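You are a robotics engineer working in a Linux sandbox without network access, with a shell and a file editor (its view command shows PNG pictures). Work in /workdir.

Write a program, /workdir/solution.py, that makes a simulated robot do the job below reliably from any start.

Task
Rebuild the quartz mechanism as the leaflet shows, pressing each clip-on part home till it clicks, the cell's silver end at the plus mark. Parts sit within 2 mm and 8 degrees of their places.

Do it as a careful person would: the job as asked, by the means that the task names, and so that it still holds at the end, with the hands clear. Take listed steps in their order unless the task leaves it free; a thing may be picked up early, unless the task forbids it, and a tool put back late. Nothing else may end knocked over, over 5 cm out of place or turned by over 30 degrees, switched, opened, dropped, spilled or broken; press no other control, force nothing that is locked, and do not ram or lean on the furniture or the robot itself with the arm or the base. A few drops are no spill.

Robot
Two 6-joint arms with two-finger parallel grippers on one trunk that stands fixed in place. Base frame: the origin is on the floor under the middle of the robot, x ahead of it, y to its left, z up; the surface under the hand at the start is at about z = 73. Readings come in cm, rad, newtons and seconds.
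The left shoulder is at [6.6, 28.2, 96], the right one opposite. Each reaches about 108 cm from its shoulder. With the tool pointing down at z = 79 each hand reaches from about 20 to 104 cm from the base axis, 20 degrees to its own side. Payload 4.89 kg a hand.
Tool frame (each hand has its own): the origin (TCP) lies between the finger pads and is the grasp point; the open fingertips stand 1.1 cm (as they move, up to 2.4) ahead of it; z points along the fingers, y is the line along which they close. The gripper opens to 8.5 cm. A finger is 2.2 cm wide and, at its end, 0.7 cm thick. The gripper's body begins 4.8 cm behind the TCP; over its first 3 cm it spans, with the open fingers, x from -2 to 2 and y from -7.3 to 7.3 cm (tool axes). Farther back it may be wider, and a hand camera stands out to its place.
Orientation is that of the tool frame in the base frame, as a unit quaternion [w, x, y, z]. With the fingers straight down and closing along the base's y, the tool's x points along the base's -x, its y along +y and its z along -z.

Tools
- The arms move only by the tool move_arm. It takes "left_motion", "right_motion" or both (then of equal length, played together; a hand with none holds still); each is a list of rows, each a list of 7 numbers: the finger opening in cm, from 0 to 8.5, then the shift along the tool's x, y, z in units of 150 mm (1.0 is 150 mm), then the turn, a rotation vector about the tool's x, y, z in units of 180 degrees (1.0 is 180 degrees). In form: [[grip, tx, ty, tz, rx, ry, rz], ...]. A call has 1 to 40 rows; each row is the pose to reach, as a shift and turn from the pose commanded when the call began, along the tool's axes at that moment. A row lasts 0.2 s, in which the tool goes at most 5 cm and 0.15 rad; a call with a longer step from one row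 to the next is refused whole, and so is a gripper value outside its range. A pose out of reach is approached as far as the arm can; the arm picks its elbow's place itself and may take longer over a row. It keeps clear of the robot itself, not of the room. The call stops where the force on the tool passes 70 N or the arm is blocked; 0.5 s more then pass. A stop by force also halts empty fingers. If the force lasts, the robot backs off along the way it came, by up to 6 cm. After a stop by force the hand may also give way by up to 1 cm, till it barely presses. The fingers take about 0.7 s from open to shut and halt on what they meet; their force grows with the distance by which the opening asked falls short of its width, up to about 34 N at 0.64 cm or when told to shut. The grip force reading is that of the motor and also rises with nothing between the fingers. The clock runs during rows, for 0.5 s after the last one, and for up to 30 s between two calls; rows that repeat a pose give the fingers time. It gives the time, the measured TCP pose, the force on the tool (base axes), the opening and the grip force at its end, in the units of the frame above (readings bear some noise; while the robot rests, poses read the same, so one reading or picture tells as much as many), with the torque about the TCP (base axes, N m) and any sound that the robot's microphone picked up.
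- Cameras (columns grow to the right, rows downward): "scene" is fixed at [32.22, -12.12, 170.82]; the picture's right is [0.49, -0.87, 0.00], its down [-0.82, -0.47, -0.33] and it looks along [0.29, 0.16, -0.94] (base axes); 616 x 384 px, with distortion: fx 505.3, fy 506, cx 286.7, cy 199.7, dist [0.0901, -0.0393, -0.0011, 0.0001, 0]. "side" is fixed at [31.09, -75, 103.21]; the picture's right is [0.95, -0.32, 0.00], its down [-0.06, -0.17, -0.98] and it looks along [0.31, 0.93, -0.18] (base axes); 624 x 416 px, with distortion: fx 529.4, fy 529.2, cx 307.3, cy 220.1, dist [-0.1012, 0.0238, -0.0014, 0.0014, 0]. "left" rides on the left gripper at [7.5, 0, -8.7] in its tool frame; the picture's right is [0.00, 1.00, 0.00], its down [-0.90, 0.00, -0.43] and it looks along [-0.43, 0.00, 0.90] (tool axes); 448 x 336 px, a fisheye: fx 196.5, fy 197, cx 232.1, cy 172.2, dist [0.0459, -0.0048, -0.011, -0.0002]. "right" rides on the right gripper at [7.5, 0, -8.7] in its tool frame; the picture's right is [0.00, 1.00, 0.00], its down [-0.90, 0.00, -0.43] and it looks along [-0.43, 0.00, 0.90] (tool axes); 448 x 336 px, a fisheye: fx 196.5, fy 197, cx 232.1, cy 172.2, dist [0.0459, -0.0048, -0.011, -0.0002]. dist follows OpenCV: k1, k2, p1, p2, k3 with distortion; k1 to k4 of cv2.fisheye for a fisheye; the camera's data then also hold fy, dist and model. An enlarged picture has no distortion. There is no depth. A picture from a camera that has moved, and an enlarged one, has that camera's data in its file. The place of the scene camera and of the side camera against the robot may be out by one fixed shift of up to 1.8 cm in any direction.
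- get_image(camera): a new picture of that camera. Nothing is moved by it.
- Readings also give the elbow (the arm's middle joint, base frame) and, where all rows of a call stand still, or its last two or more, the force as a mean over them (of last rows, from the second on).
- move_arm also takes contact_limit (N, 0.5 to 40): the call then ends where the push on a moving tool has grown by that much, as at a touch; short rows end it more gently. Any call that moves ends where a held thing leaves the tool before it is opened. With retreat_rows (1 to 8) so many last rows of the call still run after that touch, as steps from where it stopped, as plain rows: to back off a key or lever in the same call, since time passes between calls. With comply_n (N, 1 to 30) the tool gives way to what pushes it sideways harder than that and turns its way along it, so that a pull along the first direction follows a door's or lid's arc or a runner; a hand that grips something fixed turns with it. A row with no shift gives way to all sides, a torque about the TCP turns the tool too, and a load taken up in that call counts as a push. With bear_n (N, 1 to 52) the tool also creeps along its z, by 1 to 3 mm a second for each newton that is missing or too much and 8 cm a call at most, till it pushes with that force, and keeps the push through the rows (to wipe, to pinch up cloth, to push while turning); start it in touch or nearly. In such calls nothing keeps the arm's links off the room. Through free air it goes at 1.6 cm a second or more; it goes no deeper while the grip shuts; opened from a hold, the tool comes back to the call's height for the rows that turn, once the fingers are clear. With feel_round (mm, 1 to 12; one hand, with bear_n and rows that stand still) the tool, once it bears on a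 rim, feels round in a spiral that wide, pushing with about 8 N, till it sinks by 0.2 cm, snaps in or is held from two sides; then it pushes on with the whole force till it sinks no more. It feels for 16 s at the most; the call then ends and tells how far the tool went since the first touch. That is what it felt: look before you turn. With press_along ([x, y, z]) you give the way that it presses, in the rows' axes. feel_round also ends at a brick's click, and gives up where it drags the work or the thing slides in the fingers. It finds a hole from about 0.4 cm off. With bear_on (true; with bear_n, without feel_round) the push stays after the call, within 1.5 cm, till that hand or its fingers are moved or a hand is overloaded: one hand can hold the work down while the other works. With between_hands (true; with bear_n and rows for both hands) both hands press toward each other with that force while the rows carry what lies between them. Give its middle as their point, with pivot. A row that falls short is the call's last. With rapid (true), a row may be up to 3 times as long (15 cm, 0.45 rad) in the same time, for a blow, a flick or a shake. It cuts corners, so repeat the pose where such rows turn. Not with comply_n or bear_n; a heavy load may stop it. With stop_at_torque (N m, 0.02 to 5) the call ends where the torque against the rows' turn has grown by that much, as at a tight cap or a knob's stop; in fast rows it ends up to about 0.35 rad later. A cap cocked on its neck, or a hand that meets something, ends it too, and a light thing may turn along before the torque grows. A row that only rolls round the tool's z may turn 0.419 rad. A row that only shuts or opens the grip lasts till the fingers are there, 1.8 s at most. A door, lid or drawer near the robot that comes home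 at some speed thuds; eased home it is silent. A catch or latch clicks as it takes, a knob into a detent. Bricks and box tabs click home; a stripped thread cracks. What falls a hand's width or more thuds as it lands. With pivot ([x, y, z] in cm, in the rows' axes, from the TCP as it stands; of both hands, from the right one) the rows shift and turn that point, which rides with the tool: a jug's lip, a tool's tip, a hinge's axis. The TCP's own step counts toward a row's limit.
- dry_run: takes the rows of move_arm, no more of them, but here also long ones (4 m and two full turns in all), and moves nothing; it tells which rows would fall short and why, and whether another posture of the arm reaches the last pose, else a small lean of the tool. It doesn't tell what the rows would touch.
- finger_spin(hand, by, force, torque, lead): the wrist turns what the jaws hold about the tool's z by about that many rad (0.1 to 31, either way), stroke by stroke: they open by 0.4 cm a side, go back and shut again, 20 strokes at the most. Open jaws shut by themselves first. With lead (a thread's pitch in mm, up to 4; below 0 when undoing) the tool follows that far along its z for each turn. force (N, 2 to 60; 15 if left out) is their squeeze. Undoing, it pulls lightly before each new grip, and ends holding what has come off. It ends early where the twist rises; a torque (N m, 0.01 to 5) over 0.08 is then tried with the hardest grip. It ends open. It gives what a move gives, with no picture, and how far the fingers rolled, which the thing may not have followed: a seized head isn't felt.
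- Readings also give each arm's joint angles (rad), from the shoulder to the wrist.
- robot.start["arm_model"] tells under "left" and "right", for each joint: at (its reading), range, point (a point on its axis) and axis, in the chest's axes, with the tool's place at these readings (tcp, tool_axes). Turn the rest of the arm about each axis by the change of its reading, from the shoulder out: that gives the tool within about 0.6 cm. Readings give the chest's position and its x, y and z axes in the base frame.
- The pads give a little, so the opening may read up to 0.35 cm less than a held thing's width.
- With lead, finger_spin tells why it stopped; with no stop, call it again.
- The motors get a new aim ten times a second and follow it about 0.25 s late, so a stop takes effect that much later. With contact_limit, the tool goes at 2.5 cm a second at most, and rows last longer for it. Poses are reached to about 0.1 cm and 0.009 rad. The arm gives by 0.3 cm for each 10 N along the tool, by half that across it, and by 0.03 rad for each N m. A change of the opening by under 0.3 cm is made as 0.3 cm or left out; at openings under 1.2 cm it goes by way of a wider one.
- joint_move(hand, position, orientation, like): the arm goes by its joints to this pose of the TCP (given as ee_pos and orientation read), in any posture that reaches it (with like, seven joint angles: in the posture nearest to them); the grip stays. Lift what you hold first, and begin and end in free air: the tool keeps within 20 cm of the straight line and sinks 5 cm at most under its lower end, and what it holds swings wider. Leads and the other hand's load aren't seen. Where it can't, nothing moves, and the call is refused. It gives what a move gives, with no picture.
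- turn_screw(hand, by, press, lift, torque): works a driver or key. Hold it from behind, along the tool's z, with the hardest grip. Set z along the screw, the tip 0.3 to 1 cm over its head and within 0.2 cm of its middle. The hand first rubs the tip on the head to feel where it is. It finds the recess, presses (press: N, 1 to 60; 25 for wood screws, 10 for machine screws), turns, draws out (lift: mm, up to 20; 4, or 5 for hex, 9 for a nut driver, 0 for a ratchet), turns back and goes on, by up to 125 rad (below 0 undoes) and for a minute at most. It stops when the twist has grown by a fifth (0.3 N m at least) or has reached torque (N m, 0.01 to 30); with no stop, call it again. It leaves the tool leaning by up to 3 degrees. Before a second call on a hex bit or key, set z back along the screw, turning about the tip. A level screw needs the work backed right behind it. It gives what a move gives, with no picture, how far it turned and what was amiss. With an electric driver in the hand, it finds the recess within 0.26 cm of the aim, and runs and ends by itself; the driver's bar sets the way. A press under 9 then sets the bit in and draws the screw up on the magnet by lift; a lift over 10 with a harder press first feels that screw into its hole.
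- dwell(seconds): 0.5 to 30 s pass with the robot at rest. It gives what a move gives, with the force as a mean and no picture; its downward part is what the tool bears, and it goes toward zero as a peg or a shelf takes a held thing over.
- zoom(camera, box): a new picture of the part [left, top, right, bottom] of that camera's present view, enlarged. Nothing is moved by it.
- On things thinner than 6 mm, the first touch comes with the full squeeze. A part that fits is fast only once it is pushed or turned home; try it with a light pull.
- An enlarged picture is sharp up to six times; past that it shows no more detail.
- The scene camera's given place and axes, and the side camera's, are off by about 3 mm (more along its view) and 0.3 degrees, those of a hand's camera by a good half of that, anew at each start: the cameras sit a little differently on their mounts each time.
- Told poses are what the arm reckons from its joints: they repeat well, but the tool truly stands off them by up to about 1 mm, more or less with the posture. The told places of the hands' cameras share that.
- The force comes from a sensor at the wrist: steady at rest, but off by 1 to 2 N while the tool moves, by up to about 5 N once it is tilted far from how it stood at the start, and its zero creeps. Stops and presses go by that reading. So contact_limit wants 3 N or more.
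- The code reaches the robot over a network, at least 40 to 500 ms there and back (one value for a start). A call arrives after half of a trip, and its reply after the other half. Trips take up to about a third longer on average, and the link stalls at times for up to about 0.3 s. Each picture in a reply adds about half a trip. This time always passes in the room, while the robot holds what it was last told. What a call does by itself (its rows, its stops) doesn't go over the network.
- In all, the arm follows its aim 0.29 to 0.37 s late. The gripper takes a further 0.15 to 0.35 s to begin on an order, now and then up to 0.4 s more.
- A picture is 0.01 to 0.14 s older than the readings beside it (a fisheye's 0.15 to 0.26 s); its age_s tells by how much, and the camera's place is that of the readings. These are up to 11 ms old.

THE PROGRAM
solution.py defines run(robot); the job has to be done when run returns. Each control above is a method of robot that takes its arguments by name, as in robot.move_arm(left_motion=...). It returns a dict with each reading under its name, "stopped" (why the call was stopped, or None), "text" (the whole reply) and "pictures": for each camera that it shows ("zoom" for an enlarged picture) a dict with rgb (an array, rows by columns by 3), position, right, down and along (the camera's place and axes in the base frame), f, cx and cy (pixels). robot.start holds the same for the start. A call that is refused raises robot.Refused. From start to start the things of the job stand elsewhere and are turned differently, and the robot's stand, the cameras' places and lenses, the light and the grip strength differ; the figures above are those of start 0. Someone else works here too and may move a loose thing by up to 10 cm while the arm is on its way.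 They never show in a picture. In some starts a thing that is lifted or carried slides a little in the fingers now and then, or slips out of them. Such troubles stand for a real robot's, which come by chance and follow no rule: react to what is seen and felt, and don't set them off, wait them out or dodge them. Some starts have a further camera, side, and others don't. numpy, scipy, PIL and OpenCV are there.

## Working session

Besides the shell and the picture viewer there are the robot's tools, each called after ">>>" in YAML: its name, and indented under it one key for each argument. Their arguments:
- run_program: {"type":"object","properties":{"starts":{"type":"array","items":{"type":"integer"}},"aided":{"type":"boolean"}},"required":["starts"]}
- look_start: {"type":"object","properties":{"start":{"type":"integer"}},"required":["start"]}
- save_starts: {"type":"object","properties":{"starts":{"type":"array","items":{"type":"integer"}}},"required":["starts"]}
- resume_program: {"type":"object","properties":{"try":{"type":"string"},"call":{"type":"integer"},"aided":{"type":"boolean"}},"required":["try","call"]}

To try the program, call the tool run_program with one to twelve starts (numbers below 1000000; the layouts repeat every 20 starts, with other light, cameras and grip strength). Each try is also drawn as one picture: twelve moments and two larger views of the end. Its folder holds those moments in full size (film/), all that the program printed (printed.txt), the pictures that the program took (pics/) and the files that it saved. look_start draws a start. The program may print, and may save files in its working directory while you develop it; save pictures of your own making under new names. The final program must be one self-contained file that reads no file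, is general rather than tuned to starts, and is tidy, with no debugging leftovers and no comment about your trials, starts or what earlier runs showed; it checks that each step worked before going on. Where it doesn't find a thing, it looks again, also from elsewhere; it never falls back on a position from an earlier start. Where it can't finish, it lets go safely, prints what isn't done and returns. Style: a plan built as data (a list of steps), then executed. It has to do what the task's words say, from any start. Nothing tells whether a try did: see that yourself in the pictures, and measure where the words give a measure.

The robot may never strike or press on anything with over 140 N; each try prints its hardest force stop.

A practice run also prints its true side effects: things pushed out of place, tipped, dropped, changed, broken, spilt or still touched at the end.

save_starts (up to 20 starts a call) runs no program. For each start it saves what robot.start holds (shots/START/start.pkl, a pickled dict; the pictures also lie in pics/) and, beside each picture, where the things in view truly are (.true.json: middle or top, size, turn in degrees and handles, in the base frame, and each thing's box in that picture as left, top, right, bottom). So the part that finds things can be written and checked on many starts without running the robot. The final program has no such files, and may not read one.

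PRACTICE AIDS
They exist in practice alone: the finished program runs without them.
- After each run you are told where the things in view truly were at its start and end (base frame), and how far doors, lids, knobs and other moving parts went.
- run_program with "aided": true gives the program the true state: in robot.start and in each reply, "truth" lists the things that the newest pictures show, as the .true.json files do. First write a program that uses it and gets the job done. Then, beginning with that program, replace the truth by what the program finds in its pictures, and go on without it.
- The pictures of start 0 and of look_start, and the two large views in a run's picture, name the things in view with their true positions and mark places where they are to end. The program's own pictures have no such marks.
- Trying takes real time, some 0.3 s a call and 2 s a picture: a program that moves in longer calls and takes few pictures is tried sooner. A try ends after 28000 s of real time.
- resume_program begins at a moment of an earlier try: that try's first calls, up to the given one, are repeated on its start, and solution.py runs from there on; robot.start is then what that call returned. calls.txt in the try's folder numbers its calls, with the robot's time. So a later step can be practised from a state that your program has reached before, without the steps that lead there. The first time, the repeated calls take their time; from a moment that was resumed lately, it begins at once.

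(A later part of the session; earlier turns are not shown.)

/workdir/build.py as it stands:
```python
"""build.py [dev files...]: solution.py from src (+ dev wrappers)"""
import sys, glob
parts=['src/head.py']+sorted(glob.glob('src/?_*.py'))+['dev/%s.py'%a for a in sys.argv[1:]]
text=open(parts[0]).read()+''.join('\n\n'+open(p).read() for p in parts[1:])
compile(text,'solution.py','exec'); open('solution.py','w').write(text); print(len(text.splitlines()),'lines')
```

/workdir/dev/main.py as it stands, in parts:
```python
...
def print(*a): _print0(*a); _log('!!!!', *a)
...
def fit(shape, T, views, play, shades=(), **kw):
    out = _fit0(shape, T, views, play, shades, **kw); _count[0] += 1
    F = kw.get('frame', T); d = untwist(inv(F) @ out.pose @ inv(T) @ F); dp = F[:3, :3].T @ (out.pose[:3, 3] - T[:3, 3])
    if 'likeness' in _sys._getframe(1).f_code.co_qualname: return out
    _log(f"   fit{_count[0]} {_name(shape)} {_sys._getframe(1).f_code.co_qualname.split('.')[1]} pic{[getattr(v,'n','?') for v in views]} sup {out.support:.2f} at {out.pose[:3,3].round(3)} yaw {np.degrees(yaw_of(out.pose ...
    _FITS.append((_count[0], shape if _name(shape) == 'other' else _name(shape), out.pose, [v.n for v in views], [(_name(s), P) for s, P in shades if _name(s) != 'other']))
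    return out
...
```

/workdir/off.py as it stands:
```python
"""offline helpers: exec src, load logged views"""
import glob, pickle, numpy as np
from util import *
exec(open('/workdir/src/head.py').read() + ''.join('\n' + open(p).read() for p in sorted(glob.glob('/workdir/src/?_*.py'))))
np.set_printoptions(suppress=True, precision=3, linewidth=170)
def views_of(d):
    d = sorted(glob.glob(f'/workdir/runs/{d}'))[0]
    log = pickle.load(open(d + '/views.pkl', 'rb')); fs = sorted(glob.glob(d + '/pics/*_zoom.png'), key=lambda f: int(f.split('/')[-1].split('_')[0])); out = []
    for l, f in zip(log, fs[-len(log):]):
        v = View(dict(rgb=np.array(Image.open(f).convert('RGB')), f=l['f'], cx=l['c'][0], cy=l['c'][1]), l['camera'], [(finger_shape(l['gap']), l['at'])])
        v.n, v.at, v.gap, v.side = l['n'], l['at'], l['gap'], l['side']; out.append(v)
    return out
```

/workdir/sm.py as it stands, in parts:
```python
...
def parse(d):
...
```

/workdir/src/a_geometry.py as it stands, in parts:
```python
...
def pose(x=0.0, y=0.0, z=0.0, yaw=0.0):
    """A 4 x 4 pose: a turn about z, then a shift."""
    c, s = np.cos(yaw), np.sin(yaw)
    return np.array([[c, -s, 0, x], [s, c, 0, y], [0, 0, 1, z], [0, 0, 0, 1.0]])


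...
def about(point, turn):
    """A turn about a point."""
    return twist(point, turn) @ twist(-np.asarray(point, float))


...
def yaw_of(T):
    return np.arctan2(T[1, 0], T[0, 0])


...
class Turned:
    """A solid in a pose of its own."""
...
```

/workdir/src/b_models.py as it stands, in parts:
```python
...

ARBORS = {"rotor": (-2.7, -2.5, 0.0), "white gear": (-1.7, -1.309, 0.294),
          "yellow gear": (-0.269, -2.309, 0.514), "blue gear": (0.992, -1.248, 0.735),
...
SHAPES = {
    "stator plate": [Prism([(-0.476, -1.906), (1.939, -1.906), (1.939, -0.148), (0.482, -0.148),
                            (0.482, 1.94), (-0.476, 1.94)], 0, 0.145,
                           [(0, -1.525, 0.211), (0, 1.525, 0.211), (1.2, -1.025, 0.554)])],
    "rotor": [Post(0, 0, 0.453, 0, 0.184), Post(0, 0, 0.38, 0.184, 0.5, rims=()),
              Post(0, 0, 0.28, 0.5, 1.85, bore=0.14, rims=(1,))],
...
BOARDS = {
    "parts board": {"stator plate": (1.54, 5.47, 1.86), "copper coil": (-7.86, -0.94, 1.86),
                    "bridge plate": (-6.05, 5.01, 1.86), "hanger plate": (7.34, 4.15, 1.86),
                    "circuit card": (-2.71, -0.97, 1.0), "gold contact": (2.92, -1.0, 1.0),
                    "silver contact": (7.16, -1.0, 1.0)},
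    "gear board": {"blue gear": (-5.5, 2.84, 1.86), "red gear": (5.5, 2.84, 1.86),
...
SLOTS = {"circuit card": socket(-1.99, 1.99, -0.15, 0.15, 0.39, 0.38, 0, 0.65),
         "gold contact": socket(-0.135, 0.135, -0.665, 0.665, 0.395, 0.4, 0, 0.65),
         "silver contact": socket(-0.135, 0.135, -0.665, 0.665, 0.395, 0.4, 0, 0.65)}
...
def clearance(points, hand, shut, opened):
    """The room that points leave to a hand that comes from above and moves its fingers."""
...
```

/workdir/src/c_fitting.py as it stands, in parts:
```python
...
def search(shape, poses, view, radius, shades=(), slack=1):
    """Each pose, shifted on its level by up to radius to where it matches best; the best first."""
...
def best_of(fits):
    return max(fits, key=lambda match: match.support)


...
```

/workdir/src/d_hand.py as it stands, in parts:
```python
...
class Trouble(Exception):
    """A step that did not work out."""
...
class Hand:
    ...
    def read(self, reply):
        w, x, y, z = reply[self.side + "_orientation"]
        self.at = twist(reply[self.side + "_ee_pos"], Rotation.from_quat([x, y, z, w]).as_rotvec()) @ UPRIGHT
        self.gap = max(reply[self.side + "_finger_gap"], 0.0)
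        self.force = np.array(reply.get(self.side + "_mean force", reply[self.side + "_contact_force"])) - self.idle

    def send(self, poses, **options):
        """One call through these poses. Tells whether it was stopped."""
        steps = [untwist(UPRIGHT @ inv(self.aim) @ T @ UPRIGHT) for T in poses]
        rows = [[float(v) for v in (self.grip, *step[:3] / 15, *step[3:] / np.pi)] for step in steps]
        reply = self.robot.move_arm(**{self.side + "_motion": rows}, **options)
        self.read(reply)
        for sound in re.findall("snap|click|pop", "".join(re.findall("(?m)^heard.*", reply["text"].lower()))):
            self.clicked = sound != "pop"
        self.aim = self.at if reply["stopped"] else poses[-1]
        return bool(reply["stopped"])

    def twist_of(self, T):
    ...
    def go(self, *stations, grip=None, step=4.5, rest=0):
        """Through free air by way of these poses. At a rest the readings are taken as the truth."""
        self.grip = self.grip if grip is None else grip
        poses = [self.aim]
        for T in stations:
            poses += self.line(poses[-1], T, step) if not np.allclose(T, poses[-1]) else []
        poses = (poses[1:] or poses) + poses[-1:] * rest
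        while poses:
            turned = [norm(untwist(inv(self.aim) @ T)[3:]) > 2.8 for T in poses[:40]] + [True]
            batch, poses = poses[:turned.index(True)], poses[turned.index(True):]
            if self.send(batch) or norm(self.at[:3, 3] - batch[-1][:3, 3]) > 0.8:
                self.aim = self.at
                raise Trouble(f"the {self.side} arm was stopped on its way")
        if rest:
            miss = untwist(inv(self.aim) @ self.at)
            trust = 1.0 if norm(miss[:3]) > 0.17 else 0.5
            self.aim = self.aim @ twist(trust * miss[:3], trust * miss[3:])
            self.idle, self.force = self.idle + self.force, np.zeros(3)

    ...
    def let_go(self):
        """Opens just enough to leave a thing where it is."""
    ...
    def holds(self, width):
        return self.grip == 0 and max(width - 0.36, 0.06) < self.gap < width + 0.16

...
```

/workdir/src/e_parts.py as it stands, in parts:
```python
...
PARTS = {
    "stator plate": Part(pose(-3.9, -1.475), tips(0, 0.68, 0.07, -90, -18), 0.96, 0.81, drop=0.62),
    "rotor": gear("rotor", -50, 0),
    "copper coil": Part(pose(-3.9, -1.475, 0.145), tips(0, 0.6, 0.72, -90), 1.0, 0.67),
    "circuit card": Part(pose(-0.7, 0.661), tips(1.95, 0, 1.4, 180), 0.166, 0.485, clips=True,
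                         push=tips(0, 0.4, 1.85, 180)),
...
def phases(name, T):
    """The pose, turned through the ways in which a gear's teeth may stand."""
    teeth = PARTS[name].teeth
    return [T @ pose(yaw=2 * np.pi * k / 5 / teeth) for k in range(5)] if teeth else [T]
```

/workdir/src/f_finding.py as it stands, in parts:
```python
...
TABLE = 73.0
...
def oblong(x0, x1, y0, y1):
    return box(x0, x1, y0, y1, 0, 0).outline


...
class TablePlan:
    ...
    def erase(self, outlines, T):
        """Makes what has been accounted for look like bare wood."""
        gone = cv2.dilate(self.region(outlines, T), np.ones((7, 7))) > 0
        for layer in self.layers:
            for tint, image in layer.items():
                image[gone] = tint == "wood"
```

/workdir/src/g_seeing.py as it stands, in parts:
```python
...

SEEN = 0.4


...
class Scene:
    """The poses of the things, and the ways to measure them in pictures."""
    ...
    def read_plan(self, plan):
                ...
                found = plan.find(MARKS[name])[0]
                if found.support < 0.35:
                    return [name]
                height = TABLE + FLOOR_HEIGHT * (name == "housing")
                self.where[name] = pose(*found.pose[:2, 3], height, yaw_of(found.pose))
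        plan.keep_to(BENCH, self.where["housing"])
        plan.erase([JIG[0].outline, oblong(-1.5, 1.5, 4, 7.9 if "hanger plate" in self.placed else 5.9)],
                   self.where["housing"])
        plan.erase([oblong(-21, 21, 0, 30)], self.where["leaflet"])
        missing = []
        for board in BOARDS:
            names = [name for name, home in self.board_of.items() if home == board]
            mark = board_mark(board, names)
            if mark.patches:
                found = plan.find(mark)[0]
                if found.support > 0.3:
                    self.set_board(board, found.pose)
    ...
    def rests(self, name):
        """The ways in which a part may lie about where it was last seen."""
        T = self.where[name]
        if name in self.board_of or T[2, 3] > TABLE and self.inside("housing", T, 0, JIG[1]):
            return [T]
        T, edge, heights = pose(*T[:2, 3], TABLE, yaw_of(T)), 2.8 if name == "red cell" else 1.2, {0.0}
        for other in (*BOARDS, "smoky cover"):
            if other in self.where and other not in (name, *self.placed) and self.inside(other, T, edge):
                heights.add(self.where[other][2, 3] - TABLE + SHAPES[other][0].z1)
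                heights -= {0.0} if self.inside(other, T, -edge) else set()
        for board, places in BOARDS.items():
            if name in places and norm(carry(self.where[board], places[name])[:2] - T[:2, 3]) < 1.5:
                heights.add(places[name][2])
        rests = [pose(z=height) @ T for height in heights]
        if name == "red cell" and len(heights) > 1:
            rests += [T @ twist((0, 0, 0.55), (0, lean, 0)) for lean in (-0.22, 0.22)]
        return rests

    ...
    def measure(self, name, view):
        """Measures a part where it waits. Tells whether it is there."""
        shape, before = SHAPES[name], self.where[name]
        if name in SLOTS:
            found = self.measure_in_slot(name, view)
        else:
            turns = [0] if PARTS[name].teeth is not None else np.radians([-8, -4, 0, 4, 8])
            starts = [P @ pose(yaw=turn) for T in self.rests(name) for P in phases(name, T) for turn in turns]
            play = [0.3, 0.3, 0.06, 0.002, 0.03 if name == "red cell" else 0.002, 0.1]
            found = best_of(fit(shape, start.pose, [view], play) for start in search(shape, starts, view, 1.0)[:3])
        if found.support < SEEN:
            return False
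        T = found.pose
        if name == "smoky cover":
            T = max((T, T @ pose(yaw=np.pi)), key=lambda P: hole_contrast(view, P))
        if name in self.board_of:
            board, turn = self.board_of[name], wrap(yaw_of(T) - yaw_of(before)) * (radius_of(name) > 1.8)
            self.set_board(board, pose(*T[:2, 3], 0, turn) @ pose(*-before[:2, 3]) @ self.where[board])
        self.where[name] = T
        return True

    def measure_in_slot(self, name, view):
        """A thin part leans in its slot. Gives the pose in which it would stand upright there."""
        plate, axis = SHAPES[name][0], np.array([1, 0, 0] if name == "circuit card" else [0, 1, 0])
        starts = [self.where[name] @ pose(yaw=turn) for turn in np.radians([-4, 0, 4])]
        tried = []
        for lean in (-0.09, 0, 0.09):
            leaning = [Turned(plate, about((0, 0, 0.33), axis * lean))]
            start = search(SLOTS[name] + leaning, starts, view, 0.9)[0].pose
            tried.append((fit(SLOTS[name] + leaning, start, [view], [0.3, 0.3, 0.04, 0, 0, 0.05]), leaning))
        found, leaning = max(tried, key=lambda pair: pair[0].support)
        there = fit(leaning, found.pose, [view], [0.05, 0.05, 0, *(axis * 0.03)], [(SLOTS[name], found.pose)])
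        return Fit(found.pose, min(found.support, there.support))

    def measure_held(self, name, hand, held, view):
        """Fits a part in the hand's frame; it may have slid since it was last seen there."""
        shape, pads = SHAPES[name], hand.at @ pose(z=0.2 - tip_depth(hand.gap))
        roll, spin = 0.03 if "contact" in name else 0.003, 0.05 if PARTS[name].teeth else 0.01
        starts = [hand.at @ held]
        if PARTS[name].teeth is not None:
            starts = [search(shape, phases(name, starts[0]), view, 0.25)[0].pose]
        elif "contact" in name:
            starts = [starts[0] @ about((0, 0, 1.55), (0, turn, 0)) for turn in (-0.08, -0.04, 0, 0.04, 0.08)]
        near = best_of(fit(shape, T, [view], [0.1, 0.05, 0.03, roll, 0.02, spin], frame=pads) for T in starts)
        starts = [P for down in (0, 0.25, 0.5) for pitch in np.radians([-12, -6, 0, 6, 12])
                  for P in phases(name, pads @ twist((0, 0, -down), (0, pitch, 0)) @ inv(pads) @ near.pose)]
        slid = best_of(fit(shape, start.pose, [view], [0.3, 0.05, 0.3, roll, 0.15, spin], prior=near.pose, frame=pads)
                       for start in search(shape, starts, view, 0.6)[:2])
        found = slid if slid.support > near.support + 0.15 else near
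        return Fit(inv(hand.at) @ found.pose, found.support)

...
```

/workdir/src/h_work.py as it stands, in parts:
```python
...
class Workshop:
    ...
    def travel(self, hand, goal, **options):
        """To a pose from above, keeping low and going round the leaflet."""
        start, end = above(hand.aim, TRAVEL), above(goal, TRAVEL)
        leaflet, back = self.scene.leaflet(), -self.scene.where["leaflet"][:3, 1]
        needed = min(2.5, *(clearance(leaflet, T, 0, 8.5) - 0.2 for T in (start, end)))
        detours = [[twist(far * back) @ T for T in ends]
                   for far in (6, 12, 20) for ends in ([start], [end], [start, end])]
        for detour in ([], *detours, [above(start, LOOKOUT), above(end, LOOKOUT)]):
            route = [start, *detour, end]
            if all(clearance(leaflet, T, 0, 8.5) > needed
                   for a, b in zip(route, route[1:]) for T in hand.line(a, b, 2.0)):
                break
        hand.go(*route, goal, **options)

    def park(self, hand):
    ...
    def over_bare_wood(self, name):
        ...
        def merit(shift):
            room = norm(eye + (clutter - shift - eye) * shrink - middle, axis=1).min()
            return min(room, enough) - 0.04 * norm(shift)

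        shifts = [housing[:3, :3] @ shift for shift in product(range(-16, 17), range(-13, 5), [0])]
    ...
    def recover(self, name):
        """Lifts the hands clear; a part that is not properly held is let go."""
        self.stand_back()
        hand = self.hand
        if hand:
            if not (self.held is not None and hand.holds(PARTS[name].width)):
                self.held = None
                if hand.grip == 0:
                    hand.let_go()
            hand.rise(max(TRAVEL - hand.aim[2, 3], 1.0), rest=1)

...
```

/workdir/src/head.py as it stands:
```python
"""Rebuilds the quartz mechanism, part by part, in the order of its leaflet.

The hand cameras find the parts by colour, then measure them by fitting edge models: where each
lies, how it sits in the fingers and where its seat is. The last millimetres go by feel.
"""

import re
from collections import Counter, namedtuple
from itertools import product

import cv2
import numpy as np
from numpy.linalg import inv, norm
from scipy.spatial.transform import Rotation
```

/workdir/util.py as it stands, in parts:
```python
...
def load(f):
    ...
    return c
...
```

View /workdir/v/a.png

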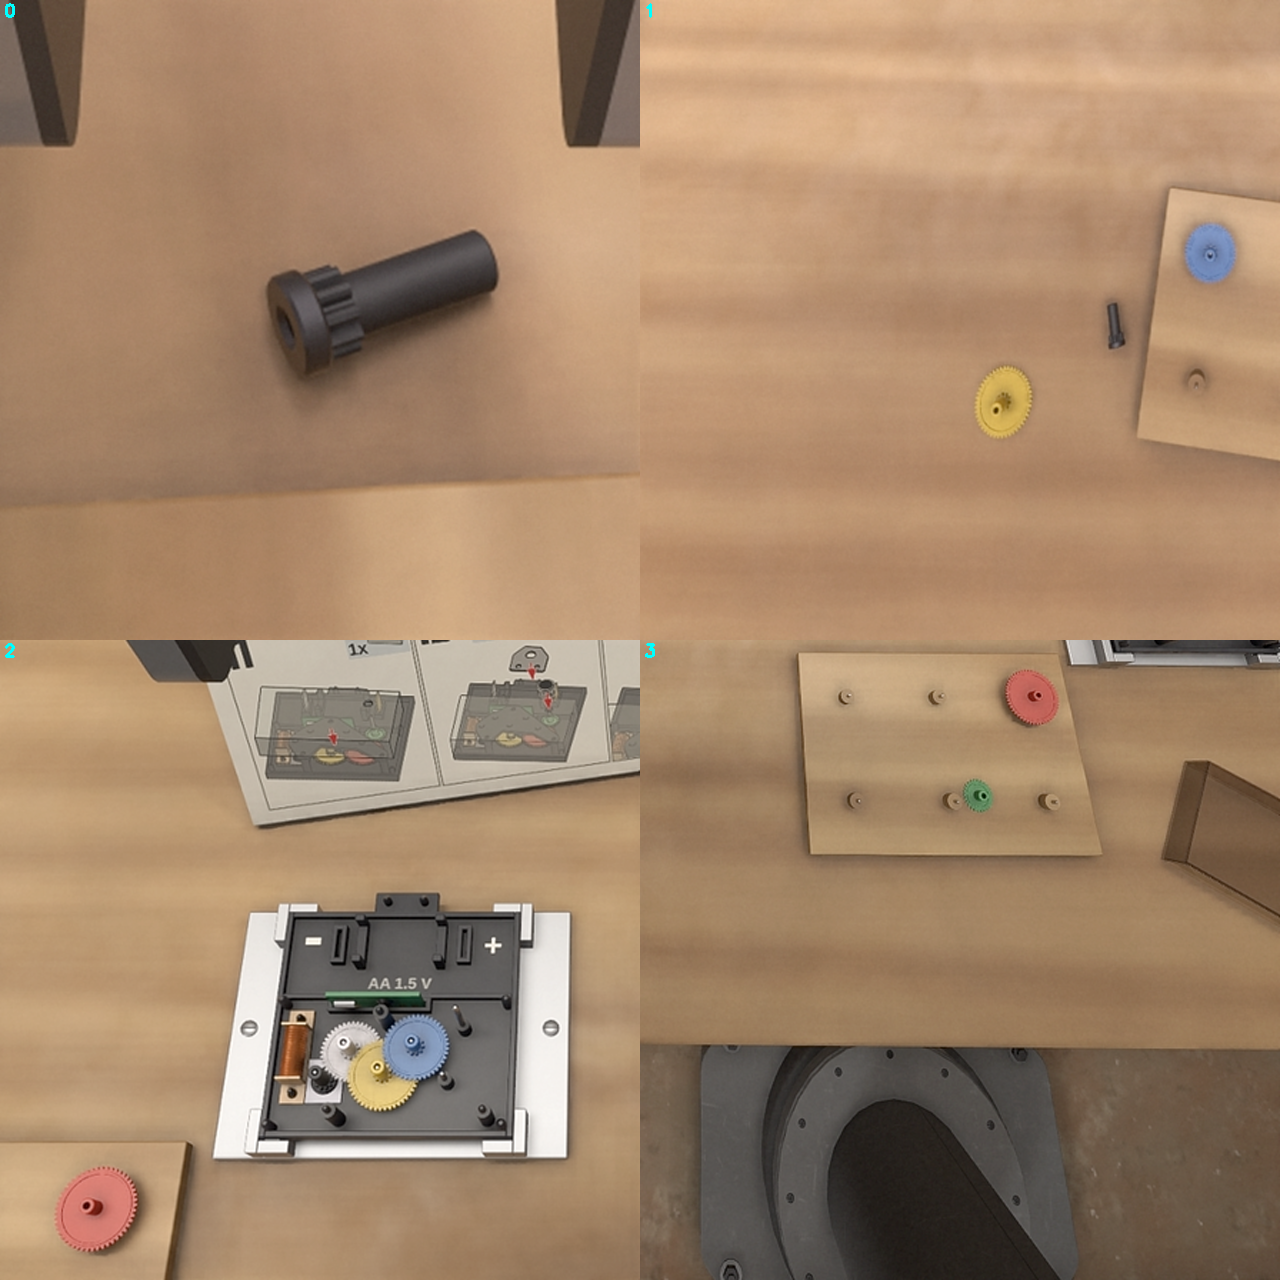

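```bash
cd /workdir && python3 - <<'E'
import re
def sub(f,a,b):
    s=open(f).read(); assert s.count(a)==1,(f,a,s.count(a)); open(f,'w').write(s.replace(a,b))
# safety
sub('src/h_work.py','''        needed = min(2.5, *(clearance(leaflet, T, 0, 8.5) - 0.2 for T in (start, end)))
''','''        if clearance(leaflet, goal, 0, options.get("grip", hand.gap)) < 0.3:
            raise Trouble("there is no room beside the leaflet")
        needed = min(2.5, *(clearance(leaflet, T, 0, 8.5) - 0.2 for T in (start, end)))
''')
sub('src/h_work.py','''        hand.go(*route, goal, **options)
''','''        hand.go(*route, goal, step=2.0 if hand.grip == 0 else 4.5, **options)
''')
sub('src/g_seeing.py','plan.erase([oblong(-21, 21, 0, 30)], self.where["leaflet"])','plan.erase([oblong(-25, 25, 0, 40)], self.where["leaflet"])')
sub('src/d_hand.py','''        return bool(reply["stopped"])
''','''        return reply["stopped"]
''')
sub('src/d_hand.py','Tells whether it was stopped."""','Tells why it was stopped, if it was."""')
sub('src/d_hand.py','''            if self.send(batch) or norm(self.at[:3, 3] - batch[-1][:3, 3]) > 0.8:
                self.aim = self.at
                raise Trouble(f"the {self.side} arm was stopped on its way")
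''','''            stopped = self.send(batch)
            if stopped or norm(self.at[:3, 3] - batch[-1][:3, 3]) > 0.8:
                self.aim = self.at
                raise Trouble(stopped or f"the {self.side} arm fell short")
''')
sub('src/g_seeing.py','''                heights.add(self.where[other][2, 3] - TABLE + SHAPES[other][0].z1)
''','''                feet = [self.where[other]] if other in BOARDS else self.rests(other)
                heights |= {foot[2, 3] - TABLE + SHAPES[other][0].z1 for foot in feet}
''')
sub('src/g_seeing.py','''            turns = [0] if PARTS[name].teeth is not None else np.radians([-8, -4, 0, 4, 8])
            starts = [P @ pose(yaw=turn) for T in self.rests(name) for P in phases(name, T) for turn in turns]
            play = [0.3, 0.3, 0.06, 0.002, 0.03 if name == "red cell" else 0.002, 0.1]
            found = best_of(fit(shape, start.pose, [view], play) for start in search(shape, starts, view, 1.0)[:3])
        if found.support < SEEN:
            return False
''','''            play = [0.3, 0.3, 0.06, 0.002, 0.03 if name == "red cell" else 0.002, 0.1]
            for radius, widest in ((1.0, 8), (2.5, 20)):
                turns = [0] if PARTS[name].teeth is not None else np.radians(range(-widest, widest + 1, 4))
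                starts = [P @ pose(yaw=turn) for T in self.rests(name) for P in phases(name, T) for turn in turns]
                found = best_of(fit(shape, start.pose, [view], play)
                                for start in search(shape, starts, view, radius)[:3])
                if found.support > SURE:
                    break
        if found.support < SURE:
            return False
''')
sub('src/g_seeing.py','SEEN = 0.4\n','SEEN, SURE = 0.4, 0.55\n')
sub('src/h_work.py','''            return min(room, enough) - 0.04 * norm(shift)
''','''            return min(room, enough) - 0.04 * norm(shift) - 0.03 * norm(T[:3, 3] + shift - hand.at[:3, 3])
''')
sub('src/h_work.py','''            if not (self.held is not None and hand.holds(PARTS[name].width)):
                self.held = None
                if hand.grip == 0:
                    hand.let_go()
''','''            if self.held is not None and not hand.holds(PARTS[name].width):
                self.held = None
                self.scene.where.pop(name)
            if self.held is None and hand.grip == 0:
                hand.let_go()
''')
E
cat > m33.py <<'E'
from off import *
import re
# replay first sight of a part
def replay(run,name,pic,ck):
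    V={v.n:v for v in views_of(run)}; st=pickle.load(open(f'runs/{run}/ck{ck}.pkl','rb')); sc=Scene(); sc.__dict__.update(st['scene'])
    f0=fit
    ok=sc.measure(name,V[pic]); print(run,name,ok,sc.where[name][:3,3],np.degrees(yaw_of(sc.where[name])))
    return sc
replay('027_start15','white gear',115,113)
E
python3 m33.py; ls runs/030_start11/*.pkl; sed -n 429,431p runs/030_start11/log.txt | cut -c1-150
```

```text
027_start15 white gear True [36.244  4.666 75.004] 0.36752503061867725
runs/030_start11/ck102.pkl
runs/030_start11/ck116.pkl
runs/030_start11/ck130.pkl
runs/030_start11/ck143.pkl
runs/030_start11/ck157.pkl
runs/030_start11/ck170.pkl
runs/030_start11/ck186.pkl
runs/030_start11/ck200.pkl
runs/030_start11/ck213.pkl
runs/030_start11/ck227.pkl
runs/030_start11/ck242.pkl
runs/030_start11/ck259.pkl
runs/030_start11/ck272.pkl
runs/030_start11/ck28.pkl
runs/030_start11/ck286.pkl
runs/030_start11/ck299.pkl
runs/030_start11/ck43.pkl
runs/030_start11/ck56.pkl
runs/030_start11/ck70.pkl
runs/030_start11/ck86.pkl
runs/030_start11/fits.pkl
runs/030_start11/views.pkl
== take smoky cover c242 t415
 c243 t417 r n8 g1.84  -> [41.97, -42.04, 103.02] gap 1.8 F [-0.2, 0.5, 0.8] 
 c244 t420 l n13 g8.50  -> [64.66, 31.49, 80.67] gap 8.53 F [0.07, 0.02, 0.11] 
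```

```bash
cd /workdir && cat >> m33.py <<'E'
replay('030_start11','smoky cover',245,242)
from sm import parse
for d in sorted(glob.glob('runs/027*')+glob.glob('runs/026*')):
    print(d[5:],[ (p['name'][:4],min(max(p['sight'][:3]),p['sight'][3])) for p in parse(d) if p['name'] in SLOTS and len(p['sight'])>3])
E
python3 m33.py
```

```text
027_start15 white gear True [36.244  4.666 75.004] 0.36752503061867725
030_start11 smoky cover True [64.248 30.023 72.965] -106.26596721035871
026_start0 []
026_start1 []
026_start10 [('circ', 0.82), ('silv', 0.63), ('silv', 0.46), ('silv', 0.46), ('silv', 0.42), ('silv', 0.33)]
026_start2 []
026_start3 [('circ', 0.82), ('silv', 0.63), ('gold', 0.6)]
026_start4 []
026_start6 [('circ', 0.36), ('silv', 0.57), ('gold', 0.54)]
026_start7 []
026_start8 []
026_start9 []
027_start11 [('circ', 0.65), ('silv', 0.49)]
027_start12 []
027_start13 [('circ', 0.83), ('silv', 0.39)]
027_start14 [('circ', 0.85), ('silv', 0.62), ('gold', 0.51)]
027_start15 [('circ', 0.83)]
027_start16 [('circ', 0.4), ('silv', 0.52), ('gold', 0.33)]
027_start17 [('circ', 0.6), ('silv', 0.57), ('gold', 0.49)]
027_start18 [('circ', 0.88), ('silv', 0.57), ('gold', 0.34)]
027_start19 [('circ', 0.65), ('silv', 0.55), ('gold', 0.57)]
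027_start4 [('circ', 0.84), ('silv', 0.28), ('gold', 0.29)]
```

```bash
cd /workdir && python3 - <<'E'
def sub(f,a,b):
    s=open(f).read(); assert s.count(a)==1,(f,a,s.count(a)); open(f,'w').write(s.replace(a,b))
s=open('src/g_seeing.py').read()
a=s.index('        tried = []\n'); b=s.index('    def measure_held')
s=s[:a]+'''        shapes = [[*SLOTS[name], Turned(plate, about((0, 0, 0.33), axis * lean))] for lean in (-0.09, 0, 0.09)]
        return best_of(fit(shape, search(shape, starts, view, 0.9)[0].pose, [view], [0.3, 0.3, 0.04, 0, 0, 0.05])
                       for shape in shapes)

'''+s[b:]
open('src/g_seeing.py','w').write(s)
E
python3 build.py main
```

```text
1547 lines
```

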